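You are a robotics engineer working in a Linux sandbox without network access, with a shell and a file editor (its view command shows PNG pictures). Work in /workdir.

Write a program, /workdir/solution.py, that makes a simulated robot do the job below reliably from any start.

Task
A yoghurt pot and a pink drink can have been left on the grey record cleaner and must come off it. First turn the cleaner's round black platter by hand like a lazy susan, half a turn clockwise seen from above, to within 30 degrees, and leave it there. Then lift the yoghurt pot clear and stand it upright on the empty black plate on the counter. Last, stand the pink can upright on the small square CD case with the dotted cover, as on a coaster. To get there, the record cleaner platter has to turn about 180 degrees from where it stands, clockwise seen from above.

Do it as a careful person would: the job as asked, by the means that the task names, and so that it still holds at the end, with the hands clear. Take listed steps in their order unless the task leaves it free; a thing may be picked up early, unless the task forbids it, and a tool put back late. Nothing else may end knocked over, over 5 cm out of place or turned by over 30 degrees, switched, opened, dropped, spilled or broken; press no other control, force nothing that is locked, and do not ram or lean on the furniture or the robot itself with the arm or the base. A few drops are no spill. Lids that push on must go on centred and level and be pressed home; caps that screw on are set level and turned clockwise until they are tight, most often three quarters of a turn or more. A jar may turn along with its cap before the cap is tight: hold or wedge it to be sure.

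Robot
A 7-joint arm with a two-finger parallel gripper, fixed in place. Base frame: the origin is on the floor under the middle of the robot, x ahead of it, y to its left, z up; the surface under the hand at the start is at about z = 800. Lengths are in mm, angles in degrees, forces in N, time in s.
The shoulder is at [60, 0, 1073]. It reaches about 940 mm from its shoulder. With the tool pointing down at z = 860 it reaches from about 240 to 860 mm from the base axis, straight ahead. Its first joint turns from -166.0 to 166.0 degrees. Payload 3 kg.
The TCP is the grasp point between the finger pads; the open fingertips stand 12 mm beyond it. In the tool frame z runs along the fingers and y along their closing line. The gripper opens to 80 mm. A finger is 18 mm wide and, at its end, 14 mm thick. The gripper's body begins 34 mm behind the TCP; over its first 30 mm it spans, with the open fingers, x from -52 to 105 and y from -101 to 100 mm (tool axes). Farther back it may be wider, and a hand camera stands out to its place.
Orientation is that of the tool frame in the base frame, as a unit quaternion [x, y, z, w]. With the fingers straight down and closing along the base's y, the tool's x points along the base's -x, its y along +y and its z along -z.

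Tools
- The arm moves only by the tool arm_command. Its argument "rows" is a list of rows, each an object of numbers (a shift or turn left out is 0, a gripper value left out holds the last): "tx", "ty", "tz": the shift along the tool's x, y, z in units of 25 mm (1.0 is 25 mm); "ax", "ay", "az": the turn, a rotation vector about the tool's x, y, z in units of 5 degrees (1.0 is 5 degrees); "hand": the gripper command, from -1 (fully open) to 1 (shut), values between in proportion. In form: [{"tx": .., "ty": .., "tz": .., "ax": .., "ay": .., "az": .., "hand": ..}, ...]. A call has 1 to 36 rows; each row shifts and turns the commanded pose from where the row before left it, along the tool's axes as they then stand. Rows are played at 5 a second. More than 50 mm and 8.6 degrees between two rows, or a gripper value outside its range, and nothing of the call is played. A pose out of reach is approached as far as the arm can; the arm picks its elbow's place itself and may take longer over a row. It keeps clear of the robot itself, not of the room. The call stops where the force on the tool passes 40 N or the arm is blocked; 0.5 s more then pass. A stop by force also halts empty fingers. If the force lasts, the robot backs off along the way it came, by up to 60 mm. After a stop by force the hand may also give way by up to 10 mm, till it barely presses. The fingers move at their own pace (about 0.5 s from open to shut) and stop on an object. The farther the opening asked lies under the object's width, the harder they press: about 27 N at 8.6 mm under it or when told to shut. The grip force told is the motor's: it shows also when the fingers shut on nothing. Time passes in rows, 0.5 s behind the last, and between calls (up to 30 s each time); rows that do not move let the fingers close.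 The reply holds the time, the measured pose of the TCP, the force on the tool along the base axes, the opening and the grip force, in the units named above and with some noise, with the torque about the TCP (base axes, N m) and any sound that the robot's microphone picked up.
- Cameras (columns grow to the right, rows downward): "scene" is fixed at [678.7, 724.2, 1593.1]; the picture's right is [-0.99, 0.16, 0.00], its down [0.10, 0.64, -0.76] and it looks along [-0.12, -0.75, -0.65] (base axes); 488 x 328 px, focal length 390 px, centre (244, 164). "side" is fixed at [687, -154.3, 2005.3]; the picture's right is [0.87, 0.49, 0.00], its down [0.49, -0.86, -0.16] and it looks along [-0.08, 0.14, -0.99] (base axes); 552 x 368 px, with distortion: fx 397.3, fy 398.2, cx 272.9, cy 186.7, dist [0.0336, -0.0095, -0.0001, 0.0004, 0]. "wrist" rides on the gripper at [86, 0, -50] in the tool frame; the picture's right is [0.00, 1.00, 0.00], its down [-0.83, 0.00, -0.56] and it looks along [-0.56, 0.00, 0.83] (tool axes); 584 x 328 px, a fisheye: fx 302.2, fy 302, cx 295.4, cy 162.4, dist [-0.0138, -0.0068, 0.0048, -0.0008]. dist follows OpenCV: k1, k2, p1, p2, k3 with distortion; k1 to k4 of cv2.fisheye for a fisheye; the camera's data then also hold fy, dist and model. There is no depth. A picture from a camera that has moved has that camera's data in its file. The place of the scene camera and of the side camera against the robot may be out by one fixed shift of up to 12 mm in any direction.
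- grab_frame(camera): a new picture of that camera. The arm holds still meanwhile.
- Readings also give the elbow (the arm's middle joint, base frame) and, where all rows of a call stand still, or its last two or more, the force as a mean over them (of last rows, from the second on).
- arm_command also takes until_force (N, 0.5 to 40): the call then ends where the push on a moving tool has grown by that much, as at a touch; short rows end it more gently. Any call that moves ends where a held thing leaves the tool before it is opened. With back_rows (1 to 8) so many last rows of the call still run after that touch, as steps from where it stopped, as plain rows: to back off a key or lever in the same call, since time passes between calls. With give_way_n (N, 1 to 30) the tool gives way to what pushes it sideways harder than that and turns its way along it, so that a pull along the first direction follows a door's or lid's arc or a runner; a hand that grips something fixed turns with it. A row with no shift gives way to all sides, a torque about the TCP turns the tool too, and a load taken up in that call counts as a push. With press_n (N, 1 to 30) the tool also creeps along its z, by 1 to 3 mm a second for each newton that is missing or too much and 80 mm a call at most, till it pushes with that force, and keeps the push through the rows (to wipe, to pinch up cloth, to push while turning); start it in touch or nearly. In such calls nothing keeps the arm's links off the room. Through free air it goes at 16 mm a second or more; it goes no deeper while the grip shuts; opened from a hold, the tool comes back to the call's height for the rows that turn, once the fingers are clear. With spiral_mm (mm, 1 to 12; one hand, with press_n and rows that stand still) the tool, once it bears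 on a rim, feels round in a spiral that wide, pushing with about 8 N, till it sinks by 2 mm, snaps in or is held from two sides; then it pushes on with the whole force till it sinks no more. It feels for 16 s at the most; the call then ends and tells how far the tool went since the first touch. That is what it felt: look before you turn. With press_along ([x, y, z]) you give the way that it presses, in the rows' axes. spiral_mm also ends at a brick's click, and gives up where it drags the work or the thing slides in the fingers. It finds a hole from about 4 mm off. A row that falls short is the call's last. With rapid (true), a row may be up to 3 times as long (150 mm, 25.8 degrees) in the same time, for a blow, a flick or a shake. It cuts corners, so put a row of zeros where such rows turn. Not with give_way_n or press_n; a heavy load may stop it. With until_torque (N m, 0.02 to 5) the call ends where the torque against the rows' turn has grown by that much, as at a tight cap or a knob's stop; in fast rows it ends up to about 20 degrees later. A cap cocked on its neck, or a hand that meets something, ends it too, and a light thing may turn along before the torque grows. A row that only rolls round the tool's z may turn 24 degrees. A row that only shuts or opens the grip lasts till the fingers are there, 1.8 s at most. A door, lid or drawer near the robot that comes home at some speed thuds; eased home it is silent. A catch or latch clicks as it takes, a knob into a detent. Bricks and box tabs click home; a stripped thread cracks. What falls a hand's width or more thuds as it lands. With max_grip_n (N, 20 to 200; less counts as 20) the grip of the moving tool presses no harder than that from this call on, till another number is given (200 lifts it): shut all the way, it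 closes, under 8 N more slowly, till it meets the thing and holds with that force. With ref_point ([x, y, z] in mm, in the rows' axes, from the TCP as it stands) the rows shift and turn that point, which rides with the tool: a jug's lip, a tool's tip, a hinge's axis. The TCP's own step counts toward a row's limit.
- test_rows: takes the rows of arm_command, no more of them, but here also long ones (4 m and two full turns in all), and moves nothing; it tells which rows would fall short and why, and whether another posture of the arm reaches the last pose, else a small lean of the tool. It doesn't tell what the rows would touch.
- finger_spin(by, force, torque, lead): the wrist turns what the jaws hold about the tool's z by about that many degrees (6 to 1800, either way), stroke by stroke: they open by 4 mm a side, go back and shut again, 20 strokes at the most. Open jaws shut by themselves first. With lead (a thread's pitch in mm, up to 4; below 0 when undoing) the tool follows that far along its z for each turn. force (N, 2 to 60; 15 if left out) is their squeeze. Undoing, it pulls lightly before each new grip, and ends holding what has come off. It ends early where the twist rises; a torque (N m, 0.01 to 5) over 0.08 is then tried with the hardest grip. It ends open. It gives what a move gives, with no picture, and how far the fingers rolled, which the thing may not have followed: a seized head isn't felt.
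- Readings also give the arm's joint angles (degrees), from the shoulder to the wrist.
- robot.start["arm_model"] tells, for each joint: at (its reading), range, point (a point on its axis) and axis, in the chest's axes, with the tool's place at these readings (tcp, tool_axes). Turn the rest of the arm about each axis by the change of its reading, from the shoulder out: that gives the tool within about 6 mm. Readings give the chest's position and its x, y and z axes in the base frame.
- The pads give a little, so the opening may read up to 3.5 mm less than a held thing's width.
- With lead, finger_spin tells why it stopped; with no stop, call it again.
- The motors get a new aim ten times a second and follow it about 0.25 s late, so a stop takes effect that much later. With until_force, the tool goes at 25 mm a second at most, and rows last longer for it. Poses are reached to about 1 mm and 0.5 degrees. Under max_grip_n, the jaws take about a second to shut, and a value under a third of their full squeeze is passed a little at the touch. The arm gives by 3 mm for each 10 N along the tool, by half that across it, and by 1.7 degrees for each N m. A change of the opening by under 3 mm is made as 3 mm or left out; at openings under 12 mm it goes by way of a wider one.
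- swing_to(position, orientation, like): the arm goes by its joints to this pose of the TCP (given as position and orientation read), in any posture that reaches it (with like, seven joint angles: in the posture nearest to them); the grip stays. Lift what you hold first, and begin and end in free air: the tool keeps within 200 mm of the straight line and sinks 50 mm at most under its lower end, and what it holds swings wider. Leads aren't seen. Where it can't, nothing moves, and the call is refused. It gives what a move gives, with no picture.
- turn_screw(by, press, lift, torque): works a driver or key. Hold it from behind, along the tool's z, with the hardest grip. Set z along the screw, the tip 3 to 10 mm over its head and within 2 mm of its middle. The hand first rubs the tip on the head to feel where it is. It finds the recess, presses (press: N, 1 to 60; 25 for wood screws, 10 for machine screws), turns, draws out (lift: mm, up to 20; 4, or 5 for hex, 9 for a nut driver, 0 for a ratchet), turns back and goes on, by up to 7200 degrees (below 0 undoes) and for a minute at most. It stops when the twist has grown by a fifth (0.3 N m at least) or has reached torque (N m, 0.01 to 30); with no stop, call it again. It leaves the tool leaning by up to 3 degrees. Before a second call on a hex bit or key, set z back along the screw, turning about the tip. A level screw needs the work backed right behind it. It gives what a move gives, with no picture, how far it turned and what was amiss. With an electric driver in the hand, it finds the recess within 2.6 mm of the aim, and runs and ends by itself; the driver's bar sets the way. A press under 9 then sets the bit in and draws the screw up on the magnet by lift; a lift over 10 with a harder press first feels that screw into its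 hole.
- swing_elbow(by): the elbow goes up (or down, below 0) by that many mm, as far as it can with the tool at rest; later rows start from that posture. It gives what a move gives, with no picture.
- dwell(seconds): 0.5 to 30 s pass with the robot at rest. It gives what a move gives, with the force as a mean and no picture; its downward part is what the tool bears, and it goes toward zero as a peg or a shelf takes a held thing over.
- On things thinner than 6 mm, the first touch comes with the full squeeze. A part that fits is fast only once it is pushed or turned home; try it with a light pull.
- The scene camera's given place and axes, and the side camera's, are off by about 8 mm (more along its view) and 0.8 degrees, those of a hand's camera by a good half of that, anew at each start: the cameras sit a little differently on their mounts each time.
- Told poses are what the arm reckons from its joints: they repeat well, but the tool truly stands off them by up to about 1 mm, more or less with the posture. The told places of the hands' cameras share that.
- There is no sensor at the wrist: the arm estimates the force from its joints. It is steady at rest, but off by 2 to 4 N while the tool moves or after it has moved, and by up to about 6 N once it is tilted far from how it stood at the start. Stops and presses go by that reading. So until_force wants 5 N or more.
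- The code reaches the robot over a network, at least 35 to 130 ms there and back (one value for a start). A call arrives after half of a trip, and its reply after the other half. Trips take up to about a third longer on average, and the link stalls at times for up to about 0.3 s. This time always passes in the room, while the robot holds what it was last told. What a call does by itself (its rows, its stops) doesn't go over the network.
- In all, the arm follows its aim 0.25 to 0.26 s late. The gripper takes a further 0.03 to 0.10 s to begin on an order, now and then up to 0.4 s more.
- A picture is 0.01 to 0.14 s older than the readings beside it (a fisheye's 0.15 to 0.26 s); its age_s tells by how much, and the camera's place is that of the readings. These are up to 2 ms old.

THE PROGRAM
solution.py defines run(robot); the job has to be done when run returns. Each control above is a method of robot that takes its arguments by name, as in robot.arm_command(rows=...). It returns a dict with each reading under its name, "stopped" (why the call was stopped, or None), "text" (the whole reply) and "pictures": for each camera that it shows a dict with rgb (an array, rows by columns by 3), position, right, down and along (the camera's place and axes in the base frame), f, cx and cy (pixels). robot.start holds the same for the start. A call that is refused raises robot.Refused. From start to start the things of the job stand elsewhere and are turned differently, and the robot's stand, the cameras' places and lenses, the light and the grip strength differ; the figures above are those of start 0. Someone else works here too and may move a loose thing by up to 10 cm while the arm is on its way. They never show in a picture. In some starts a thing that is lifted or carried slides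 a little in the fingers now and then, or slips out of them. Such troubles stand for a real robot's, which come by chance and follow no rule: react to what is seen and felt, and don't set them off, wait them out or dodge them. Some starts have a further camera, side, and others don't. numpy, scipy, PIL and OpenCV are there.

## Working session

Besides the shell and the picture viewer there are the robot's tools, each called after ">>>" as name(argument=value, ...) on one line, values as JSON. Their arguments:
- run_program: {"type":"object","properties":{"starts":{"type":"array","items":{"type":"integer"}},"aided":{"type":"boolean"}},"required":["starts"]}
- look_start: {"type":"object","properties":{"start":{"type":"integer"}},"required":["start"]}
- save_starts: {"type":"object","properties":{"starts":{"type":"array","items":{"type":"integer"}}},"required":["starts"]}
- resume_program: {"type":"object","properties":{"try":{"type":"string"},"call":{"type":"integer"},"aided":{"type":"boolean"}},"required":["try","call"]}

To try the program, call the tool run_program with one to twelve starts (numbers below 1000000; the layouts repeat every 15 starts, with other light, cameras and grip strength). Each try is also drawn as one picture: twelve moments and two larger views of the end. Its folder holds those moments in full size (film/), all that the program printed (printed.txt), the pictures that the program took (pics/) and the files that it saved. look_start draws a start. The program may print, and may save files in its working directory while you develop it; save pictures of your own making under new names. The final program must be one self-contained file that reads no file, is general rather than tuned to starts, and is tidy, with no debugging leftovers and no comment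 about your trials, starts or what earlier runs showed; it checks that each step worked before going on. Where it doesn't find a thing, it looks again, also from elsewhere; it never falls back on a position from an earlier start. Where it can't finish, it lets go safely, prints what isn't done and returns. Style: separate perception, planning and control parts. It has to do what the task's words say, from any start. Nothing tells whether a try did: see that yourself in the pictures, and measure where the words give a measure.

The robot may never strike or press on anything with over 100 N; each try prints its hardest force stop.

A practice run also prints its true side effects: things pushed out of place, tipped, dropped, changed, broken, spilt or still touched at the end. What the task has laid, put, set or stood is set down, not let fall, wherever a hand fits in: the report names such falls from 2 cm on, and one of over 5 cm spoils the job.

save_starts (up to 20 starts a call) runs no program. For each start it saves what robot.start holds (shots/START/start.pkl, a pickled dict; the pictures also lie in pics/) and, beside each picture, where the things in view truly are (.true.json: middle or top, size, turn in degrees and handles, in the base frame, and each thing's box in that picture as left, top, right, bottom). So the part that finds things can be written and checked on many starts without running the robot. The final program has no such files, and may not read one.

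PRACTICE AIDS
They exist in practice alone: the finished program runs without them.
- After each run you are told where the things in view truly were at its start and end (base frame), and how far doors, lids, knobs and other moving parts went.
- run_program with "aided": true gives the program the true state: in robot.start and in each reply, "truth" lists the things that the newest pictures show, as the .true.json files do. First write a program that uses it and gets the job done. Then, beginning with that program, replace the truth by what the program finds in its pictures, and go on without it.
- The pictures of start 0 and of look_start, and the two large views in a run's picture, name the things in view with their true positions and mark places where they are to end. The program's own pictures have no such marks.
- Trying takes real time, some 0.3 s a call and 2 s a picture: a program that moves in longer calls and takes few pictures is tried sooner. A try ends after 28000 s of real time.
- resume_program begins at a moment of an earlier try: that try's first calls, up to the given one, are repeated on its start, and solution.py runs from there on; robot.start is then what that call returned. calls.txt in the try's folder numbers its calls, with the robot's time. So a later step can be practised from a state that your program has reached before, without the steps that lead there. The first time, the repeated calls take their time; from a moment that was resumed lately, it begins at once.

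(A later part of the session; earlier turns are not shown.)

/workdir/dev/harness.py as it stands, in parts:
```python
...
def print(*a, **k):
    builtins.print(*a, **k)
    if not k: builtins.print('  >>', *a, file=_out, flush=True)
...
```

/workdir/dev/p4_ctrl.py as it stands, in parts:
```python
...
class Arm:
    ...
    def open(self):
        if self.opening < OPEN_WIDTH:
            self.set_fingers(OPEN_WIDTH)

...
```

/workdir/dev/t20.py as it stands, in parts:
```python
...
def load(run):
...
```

```bash
cd /workdir; for s in 601 602; do echo == $s; n=$(grep -n "45.0}" runs/037_start$s/trace.txt | head -1 | cut -d: -f1); sed -n "$((n-2)),\$p" runs/037_start$s/trace.txt | grep -v "sight_.* -\?0\.[0-9]* \[" | cut -c1-200 | head -62; done
```

```text
== 601
54 arm 5  t 135.9 [722.0, 241.5, 1066.9] F [0.8, -1.4, 0.0] w 80.0 gf 0.0 q [10, 15, 8, 118, -14, 1, -169]  
55 arm 12 {'until_force': 8.0} t 138.9 [758.7, 254.9, 1027.8] F [1.5, -2.2, 0.7] w 80.0 gf 0.2 q [14, 25, 5, 110, -16, 0, -167]  
56 arm 4 {'max_grip_n': 45.0} t 140.5 [758.6, 254.4, 1028.4] F [2.8, -2.3, 1.5] w 65.0 gf 40.1 q [14, 25, 5, 110, -16, 0, -167]  
57 arm 7  t 143.0 [759.3, 254.2, 1054.6] F [1.8, -0.9, 3.9] w 58.2 gf 39.6 q [11, 22, 8, 110, -16, 3, -168]  
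58 arm 5  t 144.6 [758.6, 254.0, 1054.7] F [2.8, -1.2, 5.1] w 58.2 gf 39.0 q [12, 22, 7, 110, -16, 3, -167]  
59 arm 31 {'until_force': 6.0} t 146.0 [758.8, 253.7, 1054.6] F [-0.1, -0.3, 0.1] w 58.2 gf 38.9 q [11, 22, 8, 110, -16, 3, -167] stopped in row 4: TOUCH 
60 arm 31 {'until_force': 6.0} t 147.3 [758.8, 254.6, 1054.6] F [0.3, -1.7, -0.5] w 58.2 gf 38.5 q [11, 22, 8, 109, -16, 4, -168] stopped in row 4: TOUCH 
61 arm 4 {'max_grip_n': 20.0} t 148.9 [758.7, 254.6, 1054.6] F [0.8, -1.8, 1.3] w 80.0 gf 0.1 q [11, 22, 8, 109, -16, 4, -167]  
62 arm 8  t 151.1 [722.6, 241.0, 1094.3] F [-0.2, -0.2, 0.1] w 80.0 gf 0.1 q [6, 13, 13, 117, -13, 6, -170]  
  >> Setback: the pink can has slid in the fingers.
63 arm 9  t 153.6 [720.3, 241.2, 1202.6] F [0.2, -1.4, -1.3] w 80.0 gf 0.1 q [2, 8, 19, 102, -4, 37, -178]  
64 look wrist
    sight_can 2.16 [760.0, 256.0, 932.0] 0
    sight_case 1.24 [815.0, -301.0, 810.0] 195
65 arm 8  t 156.5 [721.1, 241.5, 1137.0] F [-0.1, -0.5, 1.0] w 80.0 gf 0.0 q [3, 10, 17, 115, -9, 12, -173]  
66 look wrist
    sight_can 2.02 [760.0, 256.0, 932.0] 0
67 arm 6  t 158.6 [721.4, 241.5, 1066.7] F [1.5, -1.6, 1.2] w 80.0 gf 0.1 q [7, 16, 11, 118, -19, 1, -165]  
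68 look wrist
    sight_can 1.08 [702.0, 339.0, 932.0] 0
  >> Setback: the pink can is not where it was.
69 arm 13  t 162.3 [663.6, 319.2, 1203.2] F [-0.1, -0.8, -0.5] w 80.0 gf 0.0 q [3, 5, 26, 106, -4, 36, -178]  
70 look wrist
    sight_can 1.59 [669.0, 306.0, 932.0] 0
71 arm 19  t 172.9 [702.3, 282.7, 1200.8] F [-0.1, -0.1, -0.7] w 80.0 gf 0.1 q [19, 31, 14, 57, -21, 93, -87]  
72 look wrist
    sight_can 1.52 [668.0, 306.0, 932.0] 0
73 arm 8  t 176.1 [720.8, 235.9, 1201.6] F [-1.0, 0.7, 0.0] w 80.0 gf 0.2 q [16, 31, 13, 56, -20, 94, -88]  
74 look wrist
    sight_cleaner 1.35 [722.0, 288.0, 932.0] 0
    sight_can 1.54 [669.0, 305.0, 932.0] 0
75 arm 11  t 179.4 [719.1, 79.3, 1108.5] F [-0.4, -0.4, 0.3] w 80.0 gf 0.0 q [1, 20, 6, 87, 2, 73, -84]  
76 look wrist
    sight_mark 1.42 [629.0, 183.0, 932.0] 230
77 arm 10  t 182.2 [614.2, 108.3, 1108.3] F [0.8, 0.9, -1.4] w 80.0 gf 0.1 q [4, 0, 6, 114, 4, 64, -51]  
78 look wrist
    sight_mark 2.38 [633.0, 180.0, 932.0] 232
    turn 181.0 -> 38.0 mark 232.0 true None
79 arm 4 {'max_grip_n': 20.0} t 187.5 [614.3, 108.3, 1108.3] F [0.9, 0.8, -1.2] w 0.0 gf 5.7 q [4, 0, 6, 114, 4, 64, -51]  
80 arm 9  t 189.9 [684.0, 172.7, 1145.0] F [-1.3, -0.4, -1.3] w 0.0 gf 6.1 q [10, 15, 9, 88, -9, 76, -38]  
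81 look wrist
    sight_can 2.01 [668.0, 308.0, 932.0] 0
82 arm 12  t 193.1 [683.3, 171.5, 957.7] F [-0.5, 0.2, -0.2] w 0.0 gf 6.0 q [10, 23, 8, 104, -13, 52, -34]  
83 arm 11 {'until_force': 6.0} t 195.7 [684.3, 171.6, 946.6] F [-0.8, 0.3, 0.4] w 0.0 gf 5.7 q [10, 24, 8, 104, -12, 51, -34] stopped in row 10: TOUCH 
84 arm 35 {'press_n': 8.0} t 203.3 [672.6, 404.4, 947.6] F [-0.9, 1.4, 6.9] w 0.0 gf 6.1 q [28, 37, 4, 86, 10, 52, 67]  
85 arm 7  t 205.3 [673.2, 403.3, 968.9] F [-0.7, -1.5, 1.0] w 0.0 gf 6.1 q [28, 35, 4, 85, 9, 54, 67]  
86 arm 15  t 209.2 [655.5, 308.9, 1201.0] F [-0.9, 0.6, -0.2] w 0.0 gf 5.7 q [21, 30, 4, 56, 11, 101, 62]  
87 look wrist
    sight_cleaner 1.50 [717.0, 291.0, 932.0] 0
    sight_can 2.03 [769.0, 305.0, 932.0] 0
88 arm 36  t 217.5 [624.4, 567.4, 1065.9] F [0.1, -2.1, 0.5] w 0.0 gf 6.2 q [26, 36, 28, 80, -43, 43, -130]  
89 arm 3  t 218.7 [624.6, 568.6, 1064.6] F [-0.7, -1.6, 1.1] w 0.0 gf 6.5 q [26, 37, 28, 80, -43, 43, -131]  
90 look wrist
    sight_mark 2.72 [732.0, 430.0, 932.0] 85
    turn 179.0 -> 185.0 mark 85.0 true None
91 arm 4 {'max_grip_n': 20.0} t 220.6 [624.6, 568.6, 1064.6] F [-0.6, -1.7, 1.1] w 79.7 gf 0.0 q [26, 37, 28, 80, -43, 43, -131]  
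92 arm 14  t 224.7 [729.9, 288.0, 1136.9] F [0.6, -1.0, 0.9] w 79.7 gf 0.1 q [-13, 17, 37, 108, -28, 14, -160]  
93 look wrist
    sight_can 2.16 [768.0, 304.0, 932.0] 0
94 arm 6  t 226.7 [730.8, 288.4, 1066.8] F [1.4, -1.7, 1.8] w 79.7 gf 0.1 q [-4, 22, 26, 110, -40, 7, -149]  
95 look wrist
    sight_can 2.22 [769.0, 304.0, 932.0] 0
== 602
62 arm 2  t 150.5 [406.4, 752.2, 1067.2] F [-0.5, 0.3, -1.7] w 80.0 gf 0.0 q [58, 36, 8, 86, -13, 14, -171]  
63 arm 12 {'until_force': 8.0} t 153.4 [421.8, 787.7, 1027.7] F [-0.6, 1.3, -0.2] w 80.0 gf 0.1 q [60, 46, 7, 74, -11, 15, -173]  
64 arm 4 {'max_grip_n': 45.0} t 155.0 [421.7, 787.5, 1028.6] F [-0.8, 1.3, -1.4] w 65.6 gf 28.5 q [60, 46, 8, 74, -11, 15, -173]  
65 arm 7  t 156.9 [422.3, 788.2, 1052.7] F [-0.5, 1.4, -6.1] w 65.6 gf 27.8 q [59, 45, 8, 73, -11, 18, -173]  
66 arm 26  t 161.5 [725.6, 372.1, 985.1] F [0.1, 1.4, -0.4] w 0.0 gf 20.6 q [27, 32, 1, 106, -7, -3, -174] stopped in row 19: the held thing left the tool ['heard: thud']
  >> Setback: the arm was stopped (stopped in row 19: the held thing left the tool; the commanded pose is now the measured one).
67 arm 4 {'max_grip_n': 20.0} t 163.2 [725.6, 372.2, 985.0] F [-0.2, 1.7, -0.2] w 80.0 gf 0.1 q [27, 32, 1, 106, -7, -3, -174]  
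68 arm 9  t 165.7 [690.1, 351.5, 1070.7] F [-0.1, 1.2, -0.4] w 80.0 gf 0.1 q [22, 18, 8, 108, -5, 20, -176]  
69 look wrist
    sight_lying_can 1.35 [765.0, 360.0, 800.0] 310
    sight_lying_can 1.33 [765.0, 360.0, 805.0] 310
70 arm 19  t 177.2 [742.5, 323.5, 1069.0] F [0.5, 1.6, -0.3] w 80.0 gf 0.0 q [36, 43, -12, 57, -6, 80, -91]  
71 look wrist
    sight_lying_can 1.21 [765.0, 359.0, 800.0] 310
    sight_case 1.31 [861.0, 249.0, 810.0] 70
72 arm 29  t 186.4 [796.3, 297.4, 977.4] F [0.0, 1.2, -2.0] w 80.0 gf 0.1 q [21, 55, -13, 53, 47, 77, 46]  
73 arm 7  t 188.3 [796.5, 297.2, 883.2] F [0.8, 1.0, -1.3] w 80.0 gf 0.1 q [21, 61, -11, 54, 48, 70, 42]  
74 arm 5  t 189.9 [796.4, 297.2, 883.3] F [0.9, 1.2, -1.3] w 80.0 gf 0.0 q [21, 61, -11, 55, 48, 70, 41]  
75 arm 12 {'until_force': 8.0} t 192.9 [789.2, 328.3, 837.5] F [-1.5, 0.9, -1.7] w 80.0 gf 0.1 q [24, 66, -12, 52, 51, 67, 41]  
76 arm 4 {'max_grip_n': 45.0} t 194.4 [789.2, 328.3, 838.1] F [-1.4, 0.9, -1.7] w 65.6 gf 27.8 q [24, 66, -12, 52, 51, 67, 41]  
77 arm 7  t 196.4 [789.4, 328.1, 863.1] F [0.4, 0.9, -4.0] w 65.6 gf 27.4 q [24, 64, -12, 53, 50, 68, 42]  
78 arm 21  t 201.3 [858.3, 246.5, 937.7] F [0.1, 0.2, -2.9] w 64.8 gf 26.4 q [8, 51, 19, 73, 98, 2, -117]  
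79 arm 5  t 202.9 [858.6, 247.7, 930.7] F [0.6, 0.4, -3.6] w 64.8 gf 27.3 q [8, 52, 19, 72, 100, 3, -120]  
80 arm 16 {'until_force': 6.0} t 206.7 [858.9, 247.7, 899.1] F [0.6, 0.8, -3.0] w 64.8 gf 26.4 q [8, 56, 19, 69, 107, 3, -127]  
  >> Setback: the pink can met nothing to stand on.
81 arm 6  t 208.5 [858.6, 247.3, 938.2] F [0.2, 0.2, -3.5] w 64.8 gf 26.2 q [8, 51, 19, 73, 98, 3, -117]  
82 arm 5  t 210.1 [859.1, 247.4, 930.4] F [0.4, 0.4, -1.8] w 64.8 gf 26.2 q [8, 52, 19, 72, 102, 3, -120]  
83 arm 16 {'until_force': 6.0} t 213.9 [859.0, 248.0, 899.4] F [0.7, 0.3, -2.6] w 64.8 gf 26.2 q [9, 56, 18, 69, 107, 4, -127]  
  >> Setback: the pink can met nothing to stand on.
84 arm 6  t 215.7 [859.1, 246.3, 938.6] F [0.1, 0.0, -2.8] w 64.8 gf 26.2 q [8, 51, 19, 72, 100, 3, -118]  
85 arm 5  t 217.3 [858.5, 247.9, 930.4] F [-0.7, 0.1, -3.3] w 64.8 gf 26.2 q [9, 52, 18, 72, 100, 3, -118]  
86 arm 16 {'until_force': 6.0} t 221.1 [858.6, 247.5, 899.0] F [0.5, -0.1, -3.5] w 64.8 gf 26.4 q [7, 56, 20, 69, 106, 3, -127]  
  >> Setback: the pink can met nothing to stand on.
87 arm 6  t 222.9 [859.4, 247.3, 938.2] F [1.0, 0.9, -3.7] w 64.8 gf 26.1 q [7, 52, 20, 72, 99, 2, -118]  
88 arm 5  t 224.5 [858.7, 246.9, 930.7] F [0.8, 0.5, -2.5] w 64.8 gf 26.0 q [7, 52, 20, 72, 99, 2, -119]  
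89 arm 16 {'until_force': 6.0} t 228.3 [858.4, 247.6, 899.4] F [-0.3, 0.5, -1.8] w 64.8 gf 26.1 q [8, 56, 20, 69, 106, 3, -127]  
  >> Setback: the pink can met nothing to stand on.
90 arm 6  t 230.1 [859.2, 247.3, 938.0] F [-0.2, 0.8, -2.7] w 64.8 gf 26.5 q [8, 52, 20, 72, 99, 2, -119]  
91 arm 5  t 231.7 [858.5, 246.7, 930.0] F [0.0, 1.2, -2.6] w 64.8 gf 25.6 q [8, 52, 20, 72, 100, 2, -120]  
92 arm 16 {'until_force': 6.0} t 235.6 [858.9, 247.6, 900.8] F [0.1, -0.4, -2.9] w 64.8 gf 26.2 q [8, 56, 19, 69, 107, 3, -127]  
  >> Setback: the pink can met nothing to stand on.
93 arm 6  t 237.4 [858.9, 247.6, 938.9] F [0.3, 0.7, -2.5] w 64.8 gf 27.0 q [8, 52, 19, 73, 97, 3, -116]  
94 arm 5  t 239.0 [859.6, 247.0, 929.8] F [0.3, 0.7, -1.9] w 64.8 gf 26.4 q [8, 53, 20, 71, 100, 2, -120]  
95 arm 16 {'until_force': 6.0} t 242.8 [858.6, 247.0, 899.1] F [0.1, 0.8, -3.0] w 64.8 gf 26.5 q [8, 56, 19, 69, 107, 3, -127]  
  >> Setback: the pink can met nothing to stand on.
96 arm 6  t 244.6 [858.4, 246.5, 938.8] F [0.7, 1.8, -2.8] w 64.8 gf 26.2 q [7, 52, 21, 72, 99, 2, -120]  
97 arm 5  t 246.2 [858.6, 248.1, 930.4] F [-0.1, 1.1, -3.2] w 64.8 gf 25.8 q [7, 53, 21, 72, 99, 2, -120]  
98 arm 16 {'until_force': 6.0} t 250.0 [860.4, 246.9, 899.3] F [1.0, 0.9, -1.9] w 64.8 gf 26.6 q [7, 56, 21, 69, 104, 2, -126]  
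  >> Setback: the pink can met nothing to stand on.
99 arm 6  t 251.8 [859.3, 246.8, 938.1] F [0.7, 1.7, -2.2] w 64.8 gf 26.4 q [7, 52, 21, 72, 98, 2, -117]  
100 arm 5  t 253.4 [858.1, 247.3, 930.5] F [0.9, 1.8, -1.6] w 64.8 gf 26.6 q [7, 53, 21, 72, 100, 2, -120]  
101 arm 16 {'until_force': 6.0} t 257.2 [858.5, 247.4, 899.0] F [0.3, 0.2, -2.1] w 64.8 gf 26.9 q [7, 56, 20, 69, 106, 3, -127]  
  >> Setback: the pink can met nothing to stand on.
102 arm 6  t 259.0 [859.3, 248.0, 937.9] F [1.3, 0.4, -3.7] w 64.8 gf 26.0 q [7, 52, 21, 72, 100, 2, -120]  
103 arm 5  t 260.6 [859.1, 247.2, 931.0] F [1.2, 0.5, -3.0] w 64.8 gf 26.3 q [7, 52, 20, 72, 98, 2, -118]  
104 arm 16 {'until_force': 6.0} t 264.4 [859.2, 246.7, 899.6] F [0.7, 0.8, -2.9] w 64.8 gf 26.2 q [7, 56, 20, 69, 106, 3, -127]  
  >> Setback: the pink can met nothing to stand on.
  >> Setback: the pink can could not be stood on the CD case.
105 arm 14  t 267.9 [765.1, 356.9, 983.0] F [-0.4, 0.4, -4.9] w 64.8 gf 26.4 q [6, 44, 18, 80, 60, 51, -108]  
106 arm 8  t 270.1 [765.4, 357.2, 919.9] F [0.7, 0.6, -5.2] w 64.8 gf 25.7 q [5, 50, 19, 78, 61, 49, -113]  
107 arm 16 {'until_force': 6.0} t 273.8 [765.4, 356.0, 889.4] F [-0.8, 1.8, -5.7] w 64.8 gf 26.7 q [5, 54, 20, 77, 62, 48, -116]  
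  >> Setback: the pink can met nothing to stand on.
```

View /workdir/runs/037_start601/film.png

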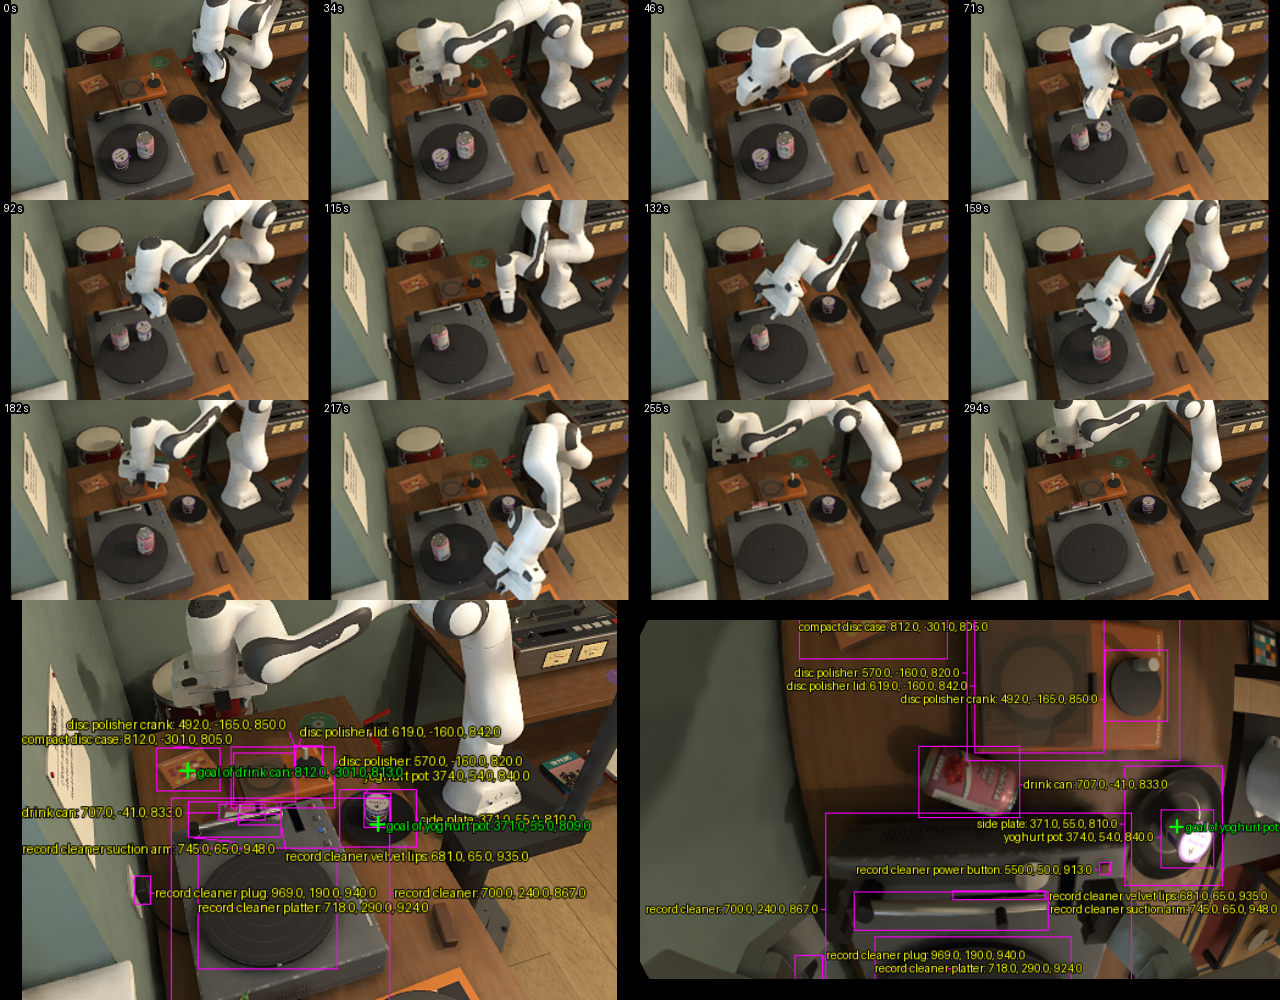

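```bash
cd /workdir && sed -n '/^95 look/,$p' runs/037_start601/trace.txt | grep -v "sight_.* -\?0\.[0-9]* \[" | cut -c1-220 | head -50; for s in 600 611; do echo == $s; grep -B4 -A3 "held thing left" runs/037_start$s/trace.txt | cut -c1-220 | head -12; done
```

```text
95 look wrist
    sight_can 2.22 [769.0, 304.0, 932.0] 0
96 arm 5  t 228.4 [730.8, 288.1, 1067.1] F [1.0, -1.6, 1.3] w 79.7 gf 0.0 q [-5, 22, 26, 110, -40, 7, -150]  
97 arm 12 {'until_force': 8.0} t 231.4 [767.0, 302.9, 1028.0] F [0.2, -0.8, 1.7] w 79.7 gf 0.0 q [1, 31, 21, 101, -44, 6, -147]  
98 arm 4 {'max_grip_n': 45.0} t 233.0 [766.8, 303.1, 1028.0] F [0.2, -0.7, 1.5] w 65.6 gf 39.7 q [1, 31, 21, 101, -44, 6, -147]  
99 arm 7  t 235.0 [767.4, 303.4, 1052.7] F [1.3, -1.1, -4.4] w 65.6 gf 40.0 q [-2, 29, 25, 101, -41, 9, -150]  
100 arm 23  t 239.1 [778.1, -110.0, 983.7] F [1.2, 0.3, -0.1] w 0.0 gf 29.4 q [-16, 27, 1, 112, -41, -5, -144] stopped in row 16: the held thing left the tool ['heard: thud']
  >> Setback: the arm was stopped (stopped in row 16: the held thing left the tool; the commanded pose is now the measured one).
101 arm 4 {'max_grip_n': 20.0} t 240.9 [778.1, -110.3, 983.6] F [1.2, 0.3, -0.1] w 79.7 gf 0.0 q [-16, 27, 1, 112, -41, -5, -144]  
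102 arm 9  t 243.4 [737.3, -103.5, 1071.0] F [0.4, -0.1, -0.6] w 79.7 gf 0.1 q [-42, 14, 34, 116, -19, 19, -167]  
103 look wrist
    sight_lying_can 1.33 [707.0, -40.0, 800.0] 157
    sight_lying_can 1.29 [707.0, -41.0, 805.0] 516
104 arm 19  t 255.3 [772.4, -161.6, 1069.5] F [-0.9, 0.8, 0.1] w 79.7 gf 0.1 q [-18, 36, 13, 69, -22, 78, -83]  
105 look wrist
    sight_lying_can 1.36 [709.0, -41.0, 800.0] 156
    sight_case 1.33 [813.0, -302.0, 810.0] 195
  >> Setback: the pink can can't be reached.
106 arm 9  t 261.9 [705.3, -93.8, 1068.9] F [0.3, -0.6, 0.6] w 79.7 gf 0.0 q [-19, 19, 16, 94, -21, 69, -82]  
107 look wrist
    sight_lying_can 1.37 [707.0, -41.0, 800.0] 157
  >> Setback: the pink can can't be reached.
108 arm 7  t 266.2 [704.7, -92.3, 1069.5] F [0.3, 0.0, 0.5] w 79.7 gf 0.1 q [-19, 19, 16, 95, -21, 68, -82]  
109 look wrist
    sight_lying_can 1.38 [708.0, -41.0, 800.0] 157
  >> Setback: the pink can can't be reached.
110 arm 7  t 270.5 [703.9, -92.6, 1069.2] F [-0.3, 0.5, 0.6] w 79.7 gf 0.2 q [-19, 19, 16, 95, -21, 68, -82]  
111 look wrist
    sight_lying_can 1.35 [710.0, -41.0, 800.0] 156
  >> Setback: the pink can can't be reached.
112 arm 7  t 275.3 [706.7, -93.5, 1069.5] F [-1.0, -0.2, 0.6] w 79.7 gf 0.2 q [-19, 19, 16, 94, -21, 69, -82]  
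113 look wrist
    sight_lying_can 1.38 [708.0, -41.0, 800.0] 157
  >> Setback: the pink can can't be reached.
114 arm 7  t 280.1 [704.5, -92.4, 1069.2] F [-0.8, -0.5, 1.2] w 79.7 gf 0.0 q [-19, 19, 16, 95, -21, 69, -82]  
115 look wrist
    sight_lying_can 1.35 [710.0, -41.0, 800.0] 156
  >> Setback: the pink can can't be reached.
116 arm 7  t 285.1 [705.8, -93.1, 1069.4] F [-0.7, -0.1, 1.3] w 79.7 gf 0.1 q [-19, 19, 16, 94, -21, 69, -82]  
117 look wrist
    sight_lying_can 1.35 [710.0, -42.0, 800.0] 156
  >> Setback: the pink can can't be reached.
118 arm 4  t 289.3 [707.5, -93.6, 1069.6] F [-0.9, 0.4, 0.7] w 79.7 gf 0.1 q [-19, 19, 16, 94, -21, 69, -82]  
119 look wrist
    sight_lying_can 1.37 [710.0, -41.0, 800.0] 516
  >> Setback: the pink can could not be stood on the CD case.
120 arm 8  t 293.7 [707.2, -93.1, 1149.6] F [1.5, -0.4, -0.5] w 79.7 gf 0.1 q [-18, 18, 16, 85, -19, 79, -85]  
  >> Not done: stand the pink can on the CD case.
== 600
53 arm 2  t 126.2 [815.4, 282.3, 1067.2] F [-0.3, -2.2, 0.8] w 80.1 gf 0.0 q [29, 32, -9, 93, 14, 11, -190]  
54 arm 12 {'until_force': 8.0} t 129.2 [853.3, 296.2, 1028.0] F [-0.4, -0.9, 1.0] w 80.1 gf 0.1 q [27, 42, -7, 81, 13, 12, -189]  
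55 arm 4 {'max_grip_n': 45.0} t 130.7 [853.0, 296.1, 1027.9] F [-1.1, -0.7, 0.7] w 65.6 gf 31.1 q [27, 42, -8, 81, 13, 12, -189]  
56 arm 7  t 132.7 [853.2, 296.4, 1052.3] F [-1.4, -0.3, -3.2] w 65.6 gf 31.7 q [27, 40, -8, 81, 12, 15, -188]  
57 arm 28  t 134.2 [852.4, 241.6, 1072.2] F [-1.2, -2.4, -0.5] w 0.0 gf 24.2 q [26, 36, -10, 86, 15, 14, -190] stopped in row 4: the held thing left the tool 
  >> Setback: the arm was stopped (stopped in row 4: the held thing left the tool; the commanded pose is now the measured one).
58 arm 4 {'max_grip_n': 20.0} t 135.9 [852.3, 242.1, 1072.0] F [-1.3, -2.3, -0.3] w 80.1 gf 0.1 q [26, 36, -10, 86, 15, 14, -190]  
59 arm 12  t 138.9 [813.0, 229.7, 1203.2] F [-0.5, -1.1, 0.2] w 80.1 gf 0.0 q [27, 25, -12, 78, 7, 44, -184]  
60 look wrist
== 611
52 arm 2  t 127.4 [385.6, 723.5, 1066.8] F [-0.8, 0.2, 0.6] w 80.1 gf 0.1 q [78, 30, -12, 96, 19, 9, -194]  
53 arm 12 {'until_force': 8.0} t 130.4 [401.9, 758.8, 1027.8] F [-2.0, 0.1, 1.2] w 80.1 gf 0.1 q [73, 39, -7, 86, 15, 11, -191]  
54 arm 4 {'max_grip_n': 45.0} t 132.0 [402.1, 758.6, 1028.1] F [-1.7, 0.0, 1.2] w 65.7 gf 28.9 q [72, 39, -7, 86, 15, 11, -191]  
55 arm 7  t 134.5 [401.4, 759.0, 1052.3] F [-1.0, -0.9, -3.6] w 63.9 gf 29.7 q [73, 37, -8, 85, 14, 13, -190]  
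56 arm 26  t 136.3 [509.1, 684.2, 1083.6] F [-2.8, 0.6, 0.5] w 0.0 gf 22.8 q [66, 33, -11, 89, 16, 14, -191] stopped in row 6: the held thing left the tool 
  >> Setback: the arm was stopped (stopped in row 6: the held thing left the tool; the commanded pose is now the measured one).
57 arm 4 {'max_grip_n': 20.0} t 138.2 [509.0, 684.2, 1084.1] F [-2.3, 0.3, 0.3] w 80.1 gf 0.1 q [66, 33, -11, 89, 16, 14, -191]  
58 arm 12  t 141.2 [486.5, 649.6, 1202.4] F [-1.8, -0.1, 0.3] w 80.1 gf 0.0 q [68, 23, -14, 81, 8, 43, -184]  
59 look wrist
```

```bash
cd /workdir && cat > dev/t50.py <<'E'
import glob,re,sys
pat=re.compile(r"^(\d+) (\w+) (\d+) (\{.*?\})? ?t ([\d.]+) \[([-\d.]+), ([-\d.]+), ([-\d.]+)\] F \[([-\d.]+), ([-\d.]+), ([-\d.]+)\] w ([\d.]+) gf ([\d.]+) q \[.*?\] (.*)")
for f in sorted(glob.glob('runs/0*_start*/trace.txt')):
    rows=[m for m in map(pat.match,open(f)) if m]
    i=0;out=[]
    while i<len(rows):
        m=rows[i]
        if m[4] and 'max_grip_n' in m[4] and 56<float(m[12])<70 and float(m[13])>9:
            j=i+1
            while j<len(rows) and rows[j][4] and 'max_grip' in rows[j][4] and float(rows[j][12])<70: m=rows[j]; j+=1
            z0=float(m[8]); t0=float(m[5]); can='45' in m[4] or float(m[12])>64.5 and z0>1010
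            ws=[];last=None
            while j<len(rows) and not (rows[j][4] and 'max_grip' in rows[j][4]):
                last=rows[j]; ws.append(float(last[12]))
                if 'left the tool' in last[14] or ws[-1]<40: break
                j+=1
            if last:
                z=float(last[8])
                if 'left the tool' in last[14] or ws[-1]<40: out.append(f"{'C' if can else 'P'}:OUT(w{ws[0]:.0f} z{z:.0f})")
                elif can and z0>1010 and z<960: 
                    s=(z-810)-(z0-932); out.append(f"C:{s:.0f}"+(f"(w{ws[-1]:.0f})" if ws[-1]<64.5 else ''))
                elif can and z0>1010: out.append(f"C:back{z-z0:.0f}(w{ws[-1]:.0f})")
                elif not can and z0>960: out.append(f"P:{(z-806)-(z0-932):.0f}")
            i=j
        i+=1
    if out: print(f.split('/')[1].replace('start',''),' '.join(out),end=' | ')
E
python3 dev/t50.py
```

```text
013_10 P:0 C:0 | 013_3 P:0 C:0 | 013_5 P:-0 C:0 | 013_7 P:-0 C:0 | 014_101 P:0 C:6 | 014_103 P:1 C:4 | 014_105 P:0 C:0 | 014_111 P:0 C:1 | 014_17 P:5 C:0 | 014_23 P:-0 C:OUT(w61 z1053) C:1 | 014_27 P:0 C:OUT(w65 z1085) | 014_29 P:0 C:9 | 018_200 P:0 C:6 | 018_201 P:-0 C:0 | 018_202 P:1 C:0 | 018_203 P:0 C:0 | 018_204 P:0 C:7 | 018_205 P:0 C:0 | 018_206 P:0 C:0 | 018_207 P:0 C:7 | 018_208 P:0 C:0 | 018_209 P:6 C:0 | 018_210 P:0 C:0 | 018_211 P:-0 C:1 | 019_300 P:0 C:0 | 019_302 P:0 C:0 | 019_305 P:-0 C:1 | 019_308 P:0 C:2 | 019_312 P:0 C:OUT(w65 z1108) C:3 | 019_314 P:-0 C:OUT(w63 z1053) C:OUT(w63 z1053) C:2 | 021_400 P:-0 C:2 | 021_401 P:-0 C:OUT(w66 z1085) | 021_402 P:-0 C:5 | 021_403 P:1 C:1 | 021_404 P:0 C:1 | 021_405 P:0 C:0 | 026_401 C:back211(w80) | 026_402 C:back122(w80) | 026_403 C:back121(w80) | 026_404 C:OUT(w66 z1130) C:OUT(w66 z1116) | 026_405 C:back212(w80) | 026_406 C:back122(w80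) | 028_404 C:OUT(w59 z1145) C:OUT(w66 z1121) C:0 | 028_405 C:-13 | 028_408 C:-7 | 028_409 C:-20 | 029_23 P:6 C:7 | 029_27 P:0 C:7 | 029_312 P:5 C:4 | 029_401 P:0 C:0 | 030_314 P:0 C:8 | 030_404 P:0 C:1 | 030_500 P:5 C:2 | 030_501 P:0 C:0 | 030_502 P:0 C:0 | 030_503 P:0 C:1 | 030_504 P:0 C:0 | 030_505 P:0 C:0 | 032_200 P:0 C:15 | 032_208 P:6 C:OUT(w66 z1086) C:OUT(w66 z1091) | 032_210 P:1 C:1 | 032_211 P:0 C:0 | 032_3 P:-0 C:0 | 032_4 P:6 C:6 | 032_404 P:0 C:OUT(w63 z940) | 032_500 P:0 C:6 | 033_208 P:0 C:OUT(w66 z982) | 033_27 P:0 C:13 | 033_312 P:5 C:7 | 033_314 P:8 C:OUT(w66 z1072) C:10 | 033_401 P:0 C:OUT(w66 z984) | 033_404 P:0 C:1 | 034_403 C:-19 | 034_406 C:-22 | 034_408 C:back25(w59) | 034_409 C:-14 C:OUT(w66 z940) | 035_400 C:OUT(w66 z1126) | 035_402 C:-17 | 035_403 C:-10 C:OUT(w65 z880) C:OUT(w65 z921) | 035_405 C:-22 | 035_500 C:-4 | 035_503 C:-22 | 036_403 C:-21 C:OUT(w0 z872) C:OUT(w65 z939) | 036_405 C:-21 | 036_501 C:-23 | 036_502 C:OUT(w65 z1077) C:5 | 036_504 C:-23 | 036_505 C:-23 | 037_600 P:5 C:OUT(w66 z1072) C:3 | 037_601 P:0 C:back26(w58) C:OUT(w66 z984) | 037_602 P:0 C:OUT(w66 z985) | 037_603 P:0 C:0 | 037_604 P:0 C:1 | 037_605 P:-0 C:1 | 037_606 P:1 C:0 | 037_607 P:0 C:1 | 037_608 P:0 C:0 | 037_609 P:0 C:1 | 037_610 P:0 C:0 | 037_611 P:-0 C:OUT(w64 z1084) C:7 | 
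```

```bash
cd /workdir && cat > dev/t51.py <<'E'
import glob,re,sys
pat=re.compile(r"^(\d+) (\w+) (\d+) (\{.*?\})? ?t ([\d.]+) \[([-\d.]+), ([-\d.]+), ([-\d.]+)\] F \[([-\d.]+), ([-\d.]+), ([-\d.]+)\] w ([\d.]+) gf ([\d.]+) q \[.*?\] (.*)")
for f in sorted(glob.glob('runs/03[3-7]*_start*/trace.txt')):
    rows=[m for m in map(pat.match,open(f)) if m]
    for i,m in enumerate(rows):
        if m[4] and '45' in m[4] and 60<float(m[12])<70 and float(m[8])<880:
            print(f.split('/')[1],'gf',m[13],' '.join(f"{r[1]}:{float(r[8]):.0f}{'T' if 'TOUCH' in r[14] else ''}{'X' if float(r[12])<40 else ''}" for r in rows[i:i+6]))
E
python3 dev/t51.py; head -5 runs/037_start602/calls.txt; sed -n 78,82p runs/037_start602/calls.txt | cut -c1-150
```

```text
034_start403 gf 24.0 42:839 43:864 44:879 45:866 46:839T 47:839
034_start406 gf 32.4 39:839 40:864 41:878 42:864 43:839T 44:839
034_start406 gf 32.5 51:838 52:863 53:939 54:930 55:906T 56:906
034_start409 gf 29.2 35:838 36:863 37:879 38:864 39:839T 40:839
034_start409 gf 28.7 47:839 48:863 49:939 50:930 51:911T 52:911T
035_start402 gf 42.7 38:839 39:864 40:880 41:863 42:838T 43:838
035_start402 gf 43.1 49:838 50:864 51:938 52:930 53:909T 54:909T
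035_start402 gf 43.2 63:848 64:874 65:939 66:930 67:909T 68:910T
035_start403 gf 24.0 65:838 66:863 67:880X 68:879 69:1069 71:956
035_start403 gf 24.5 75:838 76:864 77:921X 78:921 79:1070 81:1048
035_start503 gf 32.3 34:839 35:864 36:879 37:864 38:839T 39:839
035_start503 gf 31.8 45:838 46:863 47:937 48:931 49:907T 50:907
035_start503 gf 32.4 58:848 59:872 60:939 61:930 62:909T 63:909T
036_start403 gf 24.3 34:839 35:864 36:879 37:865 38:838T 39:838
036_start403 gf 24.3 48:838 49:872X 50:871 51:1071 53:1070 55:955
036_start403 gf 24.1 59:839 60:864 61:939 62:931 63:910T 64:910T
036_start405 gf 44.1 42:839 43:863 44:880 45:863 46:839T 47:839
036_start405 gf 43.6 55:838 56:862 57:939 58:930 59:906T 60:906
036_start501 gf 40.6 34:839 35:863 36:880 37:864 38:839T 39:839
036_start501 gf 40.8 48:838 49:863 50:940 51:930 52:908T 53:908T
036_start504 gf 32.0 34:839 35:864 36:878 37:864 38:838T 39:838
036_start504 gf 32.1 47:837 48:862 49:939 50:930 51:908T 52:908T
036_start505 gf 30.0 42:839 43:864 44:879 45:864 46:839T 47:839
036_start505 gf 30.4 55:838 56:862 57:939 58:931 59:899 60:939
037_start602 gf 27.8 76:838 77:863 78:938 79:931 80:899 81:938
1 5.0 s arm_command
2 5.0 s grab_frame
3 8.6 s arm_command
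4 8.6 s grab_frame
5 12.4 s arm_command
78 201.3 s arm_command
79 202.9 s arm_command
80 206.7 s arm_command
81 208.5 s arm_command
82 210.1 s arm_command
```

```bash
cd /workdir && cat > solution.py <<'E'
import pickle
def run(robot):
    log=[]; last=robot.start
    def look():
        r=robot.grab_frame(camera='wrist'); s=robot.grab_frame(camera='scene')
        log.append({'pic':r['pictures']['wrist'],'truth':(r.get('truth') or [])+(s.get('truth') or []),**{k:last[k] for k in ('position','orientation','grip_width')}})
    look()
    for rows in ([{'tz':-0.5}]*4+[{}], [{'ay':1,'ty':0.6}]*3+[{}], [{'ay':-1,'ty':-1.0}]*5+[{}]):
        last=robot.arm_command(rows=rows); look()
    pickle.dump(log,open('held.pkl','wb'))
    for t in log[0]['truth']:
        if 'can' in t['name']: print(t); break
E
```

```text
(no output)
```

>>> resume_program(try="037_start602", call=78, aided=true)

```text
start 602: the program ran to its end; ended at 207 s after 11 calls; force stops 0; side effects: soda can tipped; soda can is still touched; picture: runs/038_start602/film.png
truly, at the start (base frame, mm): record cleaner platter middle [373.0, 713.0, 924.0], turned to 0.0 degrees (shut 0.0, open 360.0); yoghurt pot middle [412.0, 728.0, 966.0], turned -28.0 degrees; side plate middle [251.0, 340.0, 810.0], turned 43.0 degrees; drink can middle [325.0, 635.0, 989.0], turned 102.0 degrees; compact disc case middle [853.0, 256.0, 805.0], turned 73.0 degrees; record cleaner vacuum button middle [339.0, 509.0, 913.0], slid to -0.0 (shut 0.0, open 2.0); record cleaner fluid button middle [368.0, 481.0, 913.0], slid to -0.0 (shut 0.0, open 2.0); velvet record brush middle [35.0, 530.0, 816.0], turned 125.0 degrees; record cleaner turn button middle [396.0, 453.0, 913.0], slid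 to -0.0 (shut 0.0, open 2.0)
truly, at the end (base frame, mm): record cleaner platter middle [373.0, 713.0, 924.0], turned to 180.0 degrees (shut 0.0, open 360.0); yoghurt pot middle [250.0, 338.0, 840.0], turned 142.0 degrees; side plate middle [251.0, 340.0, 810.0], turned 43.0 degrees; drink can middle [900.0, 178.0, 949.0], turned -56.0 degrees; compact disc case middle [862.0, 249.0, 805.0], turned 68.0 degrees; disc polisher lid middle [621.0, 324.0, 842.0], turned to -0.0 degrees (shut 0.0, open 105.0); disc middle [615.0, 7.0, 801.0], turned 29.0 degrees; disc polisher middle [587.0, 289.0, 820.0], turned -45.0 degrees; disc polisher crank middle [535.0, 231.0, 850.0], turned to -0.0 degrees (shut 0.0, open 360.0); snare drum middle [1103.0, -28.0, 734.0], turned 147.0 degrees
truly, parts that move: record cleaner platter turns from 0 (shut) to 360 (open) degrees: 0 at the start, -0.2 to 181.6 on the way, 180 at the end; record cleaner vacuum button slides from 0 (shut) to 2 (open) mm: -0 at the start, -0 to -0 on the way, -0 at the end; record cleaner fluid button slides from 0 (shut) to 2 (open) mm: -0 at the start, -0 to -0 on the way, -0 at the end; record cleaner turn button slides from 0 (shut) to 2 (open) mm: -0 at the start, -0 to -0 on the way, -0 at the end; record cleaner power button slides from 0 (shut) to 2 (open) mm: -0 at the start, -0 to -0 on the way, -0 at the end; record cleaner velvet lips slides from 0 (shut) to 4 (open) mm: -0 at the start, -0 to -0 on the way, -0 at the end; record cleaner suction arm turns from 0 (shut) to 50 (open) degrees: 0 at the start, 0 to 0 on the way, 0 at the end; disc polisher crank turns from 0 (shut) to 360 (open) degrees: 0 at the start, 0 to 0 on the way, -0 at the end
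{'name': 'drink can', 'centre': [891.0, 267.0, 917.0], 'size': [66.0, 66.0, 115.0], 'yaw': -54.0, 'tilt': 65, 'foot_top_z': [858.0, 975.0]}
```

```bash
cd /workdir && cat > dev/t52.py <<'E'
import pickle,sys,numpy as np
from scipy.spatial.transform import Rotation
from PIL import Image
ims=[]
for d in sys.argv[1:]:
    L=pickle.load(open(f'runs/{d}/held.pkl','rb'))
    for e in L:
        R=Rotation.from_quat(e['orientation']).as_matrix(); t=[t for t in e['truth'] if 'can' in t['name']][0]
        c=(np.array(t['centre'])-e['position'])@R
        print(d,'centre in tool',c.round(1),'tip',np.degrees(np.arctan2(-c[0],c[2]-3)).round(0),'dist',np.hypot(c[0],c[2]-3).round(1),'tilt',t['tilt'],'lean',np.degrees(np.arccos(-R[2,2])).round(0),'x up',R[2,0].round(2),'w',e['grip_width'])
    ims.append(np.hstack([L[0]['pic']['rgb'],L[-1]['pic']['rgb']]))
Image.fromarray(np.vstack(ims).astype(np.uint8)).save('/tmp/held.png')
E
python3 dev/t52.py 038_start602
```

```text
038_start602 centre in tool [-1.5 -0.4 43.9] tip 2.0 dist 40.9 tilt 65 lean 60.0 x up -0.86 w 64.8
038_start602 centre in tool [-1.5 -0.5 43.8] tip 2.0 dist 40.8 tilt 65 lean 60.0 x up -0.86 w 64.8
038_start602 centre in tool [-2.1 -0.4 44.3] tip 3.0 dist 41.3 tilt 50 lean 45.0 x up -0.71 w 64.8
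038_start602 centre in tool [-0.5 -0.1 43.7] tip 1.0 dist 40.7 tilt 75 lean 70.0 x up -0.94 w 64.8
```

View /tmp/held.png

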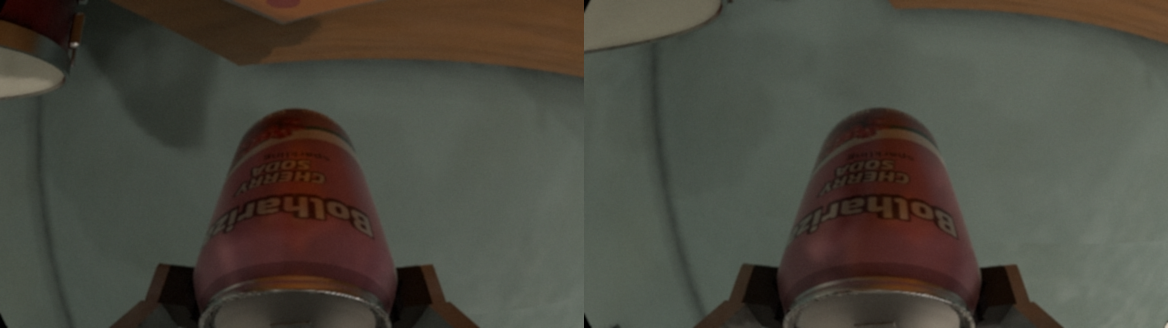

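>>> resume_program(try="036_start403", call=61, aided=true)

```text
start 403: the program ran to its end; ended at 171 s after 11 calls; force stops 0; side effects: soda can is still touched; picture: runs/039_start403/film.png
truly, at the start (base frame, mm): record cleaner platter middle [409.0, 607.0, 924.0], turned to 0.0 degrees (shut 0.0, open 360.0); yoghurt pot middle [372.0, 689.0, 966.0], turned 111.0 degrees; side plate middle [361.0, 163.0, 810.0], turned 45.0 degrees; drink can middle [400.0, 563.0, 989.0], turned -48.0 degrees; compact disc case middle [916.0, 195.0, 805.0], turned -37.0 degrees; record cleaner vacuum button middle [375.0, 403.0, 913.0], slid to -0.0 (shut 0.0, open 2.0); record cleaner fluid button middle [403.0, 375.0, 913.0], slid to -0.0 (shut 0.0, open 2.0); record cleaner turn button middle [431.0, 346.0, 913.0], slid to -0.0 (shut 0.0, open 2.0); record cleaner power button middle [460.0, 318.0, 913.0], slid to -0.0 (shut 0.0, open 2.0); record cleaner velvet lips middle [542.0, 421.0, 935.0], slid to -0.0 (shut 0.0, open 4.0); record cleaner suction arm middle [587.0, 466.0, 948.0], turned to 0.0 degrees (shut 0.0, open 50.0)
truly, at the end (base frame, mm): record cleaner platter middle [409.0, 607.0, 924.0], turned to 0.7 degrees (shut 0.0, open 360.0); yoghurt pot middle [373.0, 689.0, 966.0], turned 110.0 degrees; side plate middle [361.0, 163.0, 810.0], turned 45.0 degrees; drink can middle [954.0, 119.0, 926.0], turned -72.0 degrees; compact disc case middle [916.0, 195.0, 805.0], turned -37.0 degrees; disc polisher lid middle [657.0, 218.0, 842.0], turned to -0.0 degrees (shut 0.0, open 105.0); disc polisher middle [622.0, 184.0, 820.0], turned -45.0 degrees; disc polisher crank middle [571.0, 125.0, 850.0], turned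 to 0.0 degrees (shut 0.0, open 360.0); disc middle [651.0, -99.0, 801.0], turned 29.0 degrees; snare drum middle [1138.0, -135.0, 734.0], turned 147.0 degrees
truly, parts that move: record cleaner platter turns from 0 (shut) to 360 (open) degrees: 0 at the start, 0 to 0.7 on the way, 0.7 at the end; record cleaner vacuum button slides from 0 (shut) to 2 (open) mm: -0 at the start, -0 to -0 on the way, -0 at the end; record cleaner fluid button slides from 0 (shut) to 2 (open) mm: -0 at the start, -0 to -0 on the way, -0 at the end; record cleaner turn button slides from 0 (shut) to 2 (open) mm: -0 at the start, -0 to -0 on the way, -0 at the end; record cleaner power button slides from 0 (shut) to 2 (open) mm: -0 at the start, -0 to -0 on the way, -0 at the end; record cleaner velvet lips slides from 0 (shut) to 4 (open) mm: -0 at the start, -0 to -0 on the way, -0 at the end; record cleaner suction arm turns from 0 (shut) to 50 (open) degrees: 0 at the start, 0 to 0 on the way, 0 at the end; disc polisher lid turns from 0 (shut) to 105 (open) degrees: -0 at the start, -0 to -0 on the way, -0 at the end
{'name': 'drink can', 'centre': [926.0, 202.0, 902.0], 'size': [66.0, 66.0, 115.0], 'yaw': -73.0, 'tilt': 17, 'foot_top_z': [834.0, 969.0]}
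```

>>> resume_program(try="036_start405", call=57, aided=true)

```text
start 405: the program ran to its end; ended at 145 s after 11 calls; force stops 0; side effects: soda can is still touched; yoghurt cup was dragged, not carried; picture: runs/040_start405/film.png
truly, at the start (base frame, mm): record cleaner platter middle [768.0, 290.0, 924.0], turned to -0.0 degrees (shut 0.0, open 360.0); yoghurt pot middle [795.0, 314.0, 966.0], turned 90.0 degrees; side plate middle [418.0, 166.0, 810.0], turned -175.0 degrees; drink can middle [682.0, 283.0, 989.0], turned 21.0 degrees; compact disc case middle [614.0, -391.0, 805.0], turned -122.0 degrees; disc polisher crank middle [542.0, -165.0, 850.0], turned to 0.0 degrees (shut 0.0, open 360.0); record cleaner power button middle [600.0, 50.0, 913.0], slid to -0.0 (shut 0.0, open 2.0); record cleaner turn button middle [600.0, 90.0, 913.0], slid to -0.0 (shut 0.0, open 2.0); record cleaner fluid button middle [600.0, 130.0, 913.0], slid to -0.0 (shut 0.0, open 2.0); disc polisher middle [620.0, -160.0, 820.0], turned -90.0 degrees
truly, at the end (base frame, mm): record cleaner platter middle [768.0, 290.0, 924.0], turned to -87.1 degrees (shut 0.0, open 360.0); yoghurt pot middle [745.0, 318.0, 966.0], turned 177.0 degrees; side plate middle [418.0, 166.0, 810.0], turned -175.0 degrees; drink can middle [634.0, -438.0, 925.0], turned -126.0 degrees; compact disc case middle [614.0, -391.0, 805.0], turned -122.0 degrees; disc middle [440.0, -380.0, 801.0], turned -16.0 degrees; disc polisher lid middle [669.0, -160.0, 842.0], turned to -0.0 degrees (shut 0.0, open 105.0); disc polisher crank middle [542.0, -165.0, 850.0], turned to 0.0 degrees (shut 0.0, open 360.0); disc polisher middle [620.0, -160.0, 820.0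], turned -90.0 degrees; snare drum middle [760.0, -750.0, 734.0], turned 102.0 degrees
truly, parts that move: record cleaner platter turns from 0 (shut) to 360 (open) degrees: -0 at the start, -87.7 to -0 on the way, -87.1 at the end; disc polisher crank turns from 0 (shut) to 360 (open) degrees: 0 at the start, 0 to 0 on the way, 0 at the end; record cleaner power button slides from 0 (shut) to 2 (open) mm: -0 at the start, -0 to -0 on the way, -0 at the end; record cleaner turn button slides from 0 (shut) to 2 (open) mm: -0 at the start, -0 to -0 on the way, -0 at the end; record cleaner fluid button slides from 0 (shut) to 2 (open) mm: -0 at the start, -0 to -0 on the way, -0 at the end; record cleaner vacuum button slides from 0 (shut) to 2 (open) mm: -0 at the start, -0 to -0 on the way, -0 at the end; record cleaner velvet lips slides from 0 (shut) to 4 (open) mm: -0 at the start, -0 to -0 on the way, -0 at the end; record cleaner suction arm turns from 0 (shut) to 50 (open) degrees: 0 at the start, 0 to 0 on the way, 0 at the end
{'name': 'drink can', 'centre': [614.0, -386.0, 901.0], 'size': [66.0, 66.0, 115.0], 'yaw': -126.0, 'tilt': 2, 'foot_top_z': [842.0, 959.0]}
```

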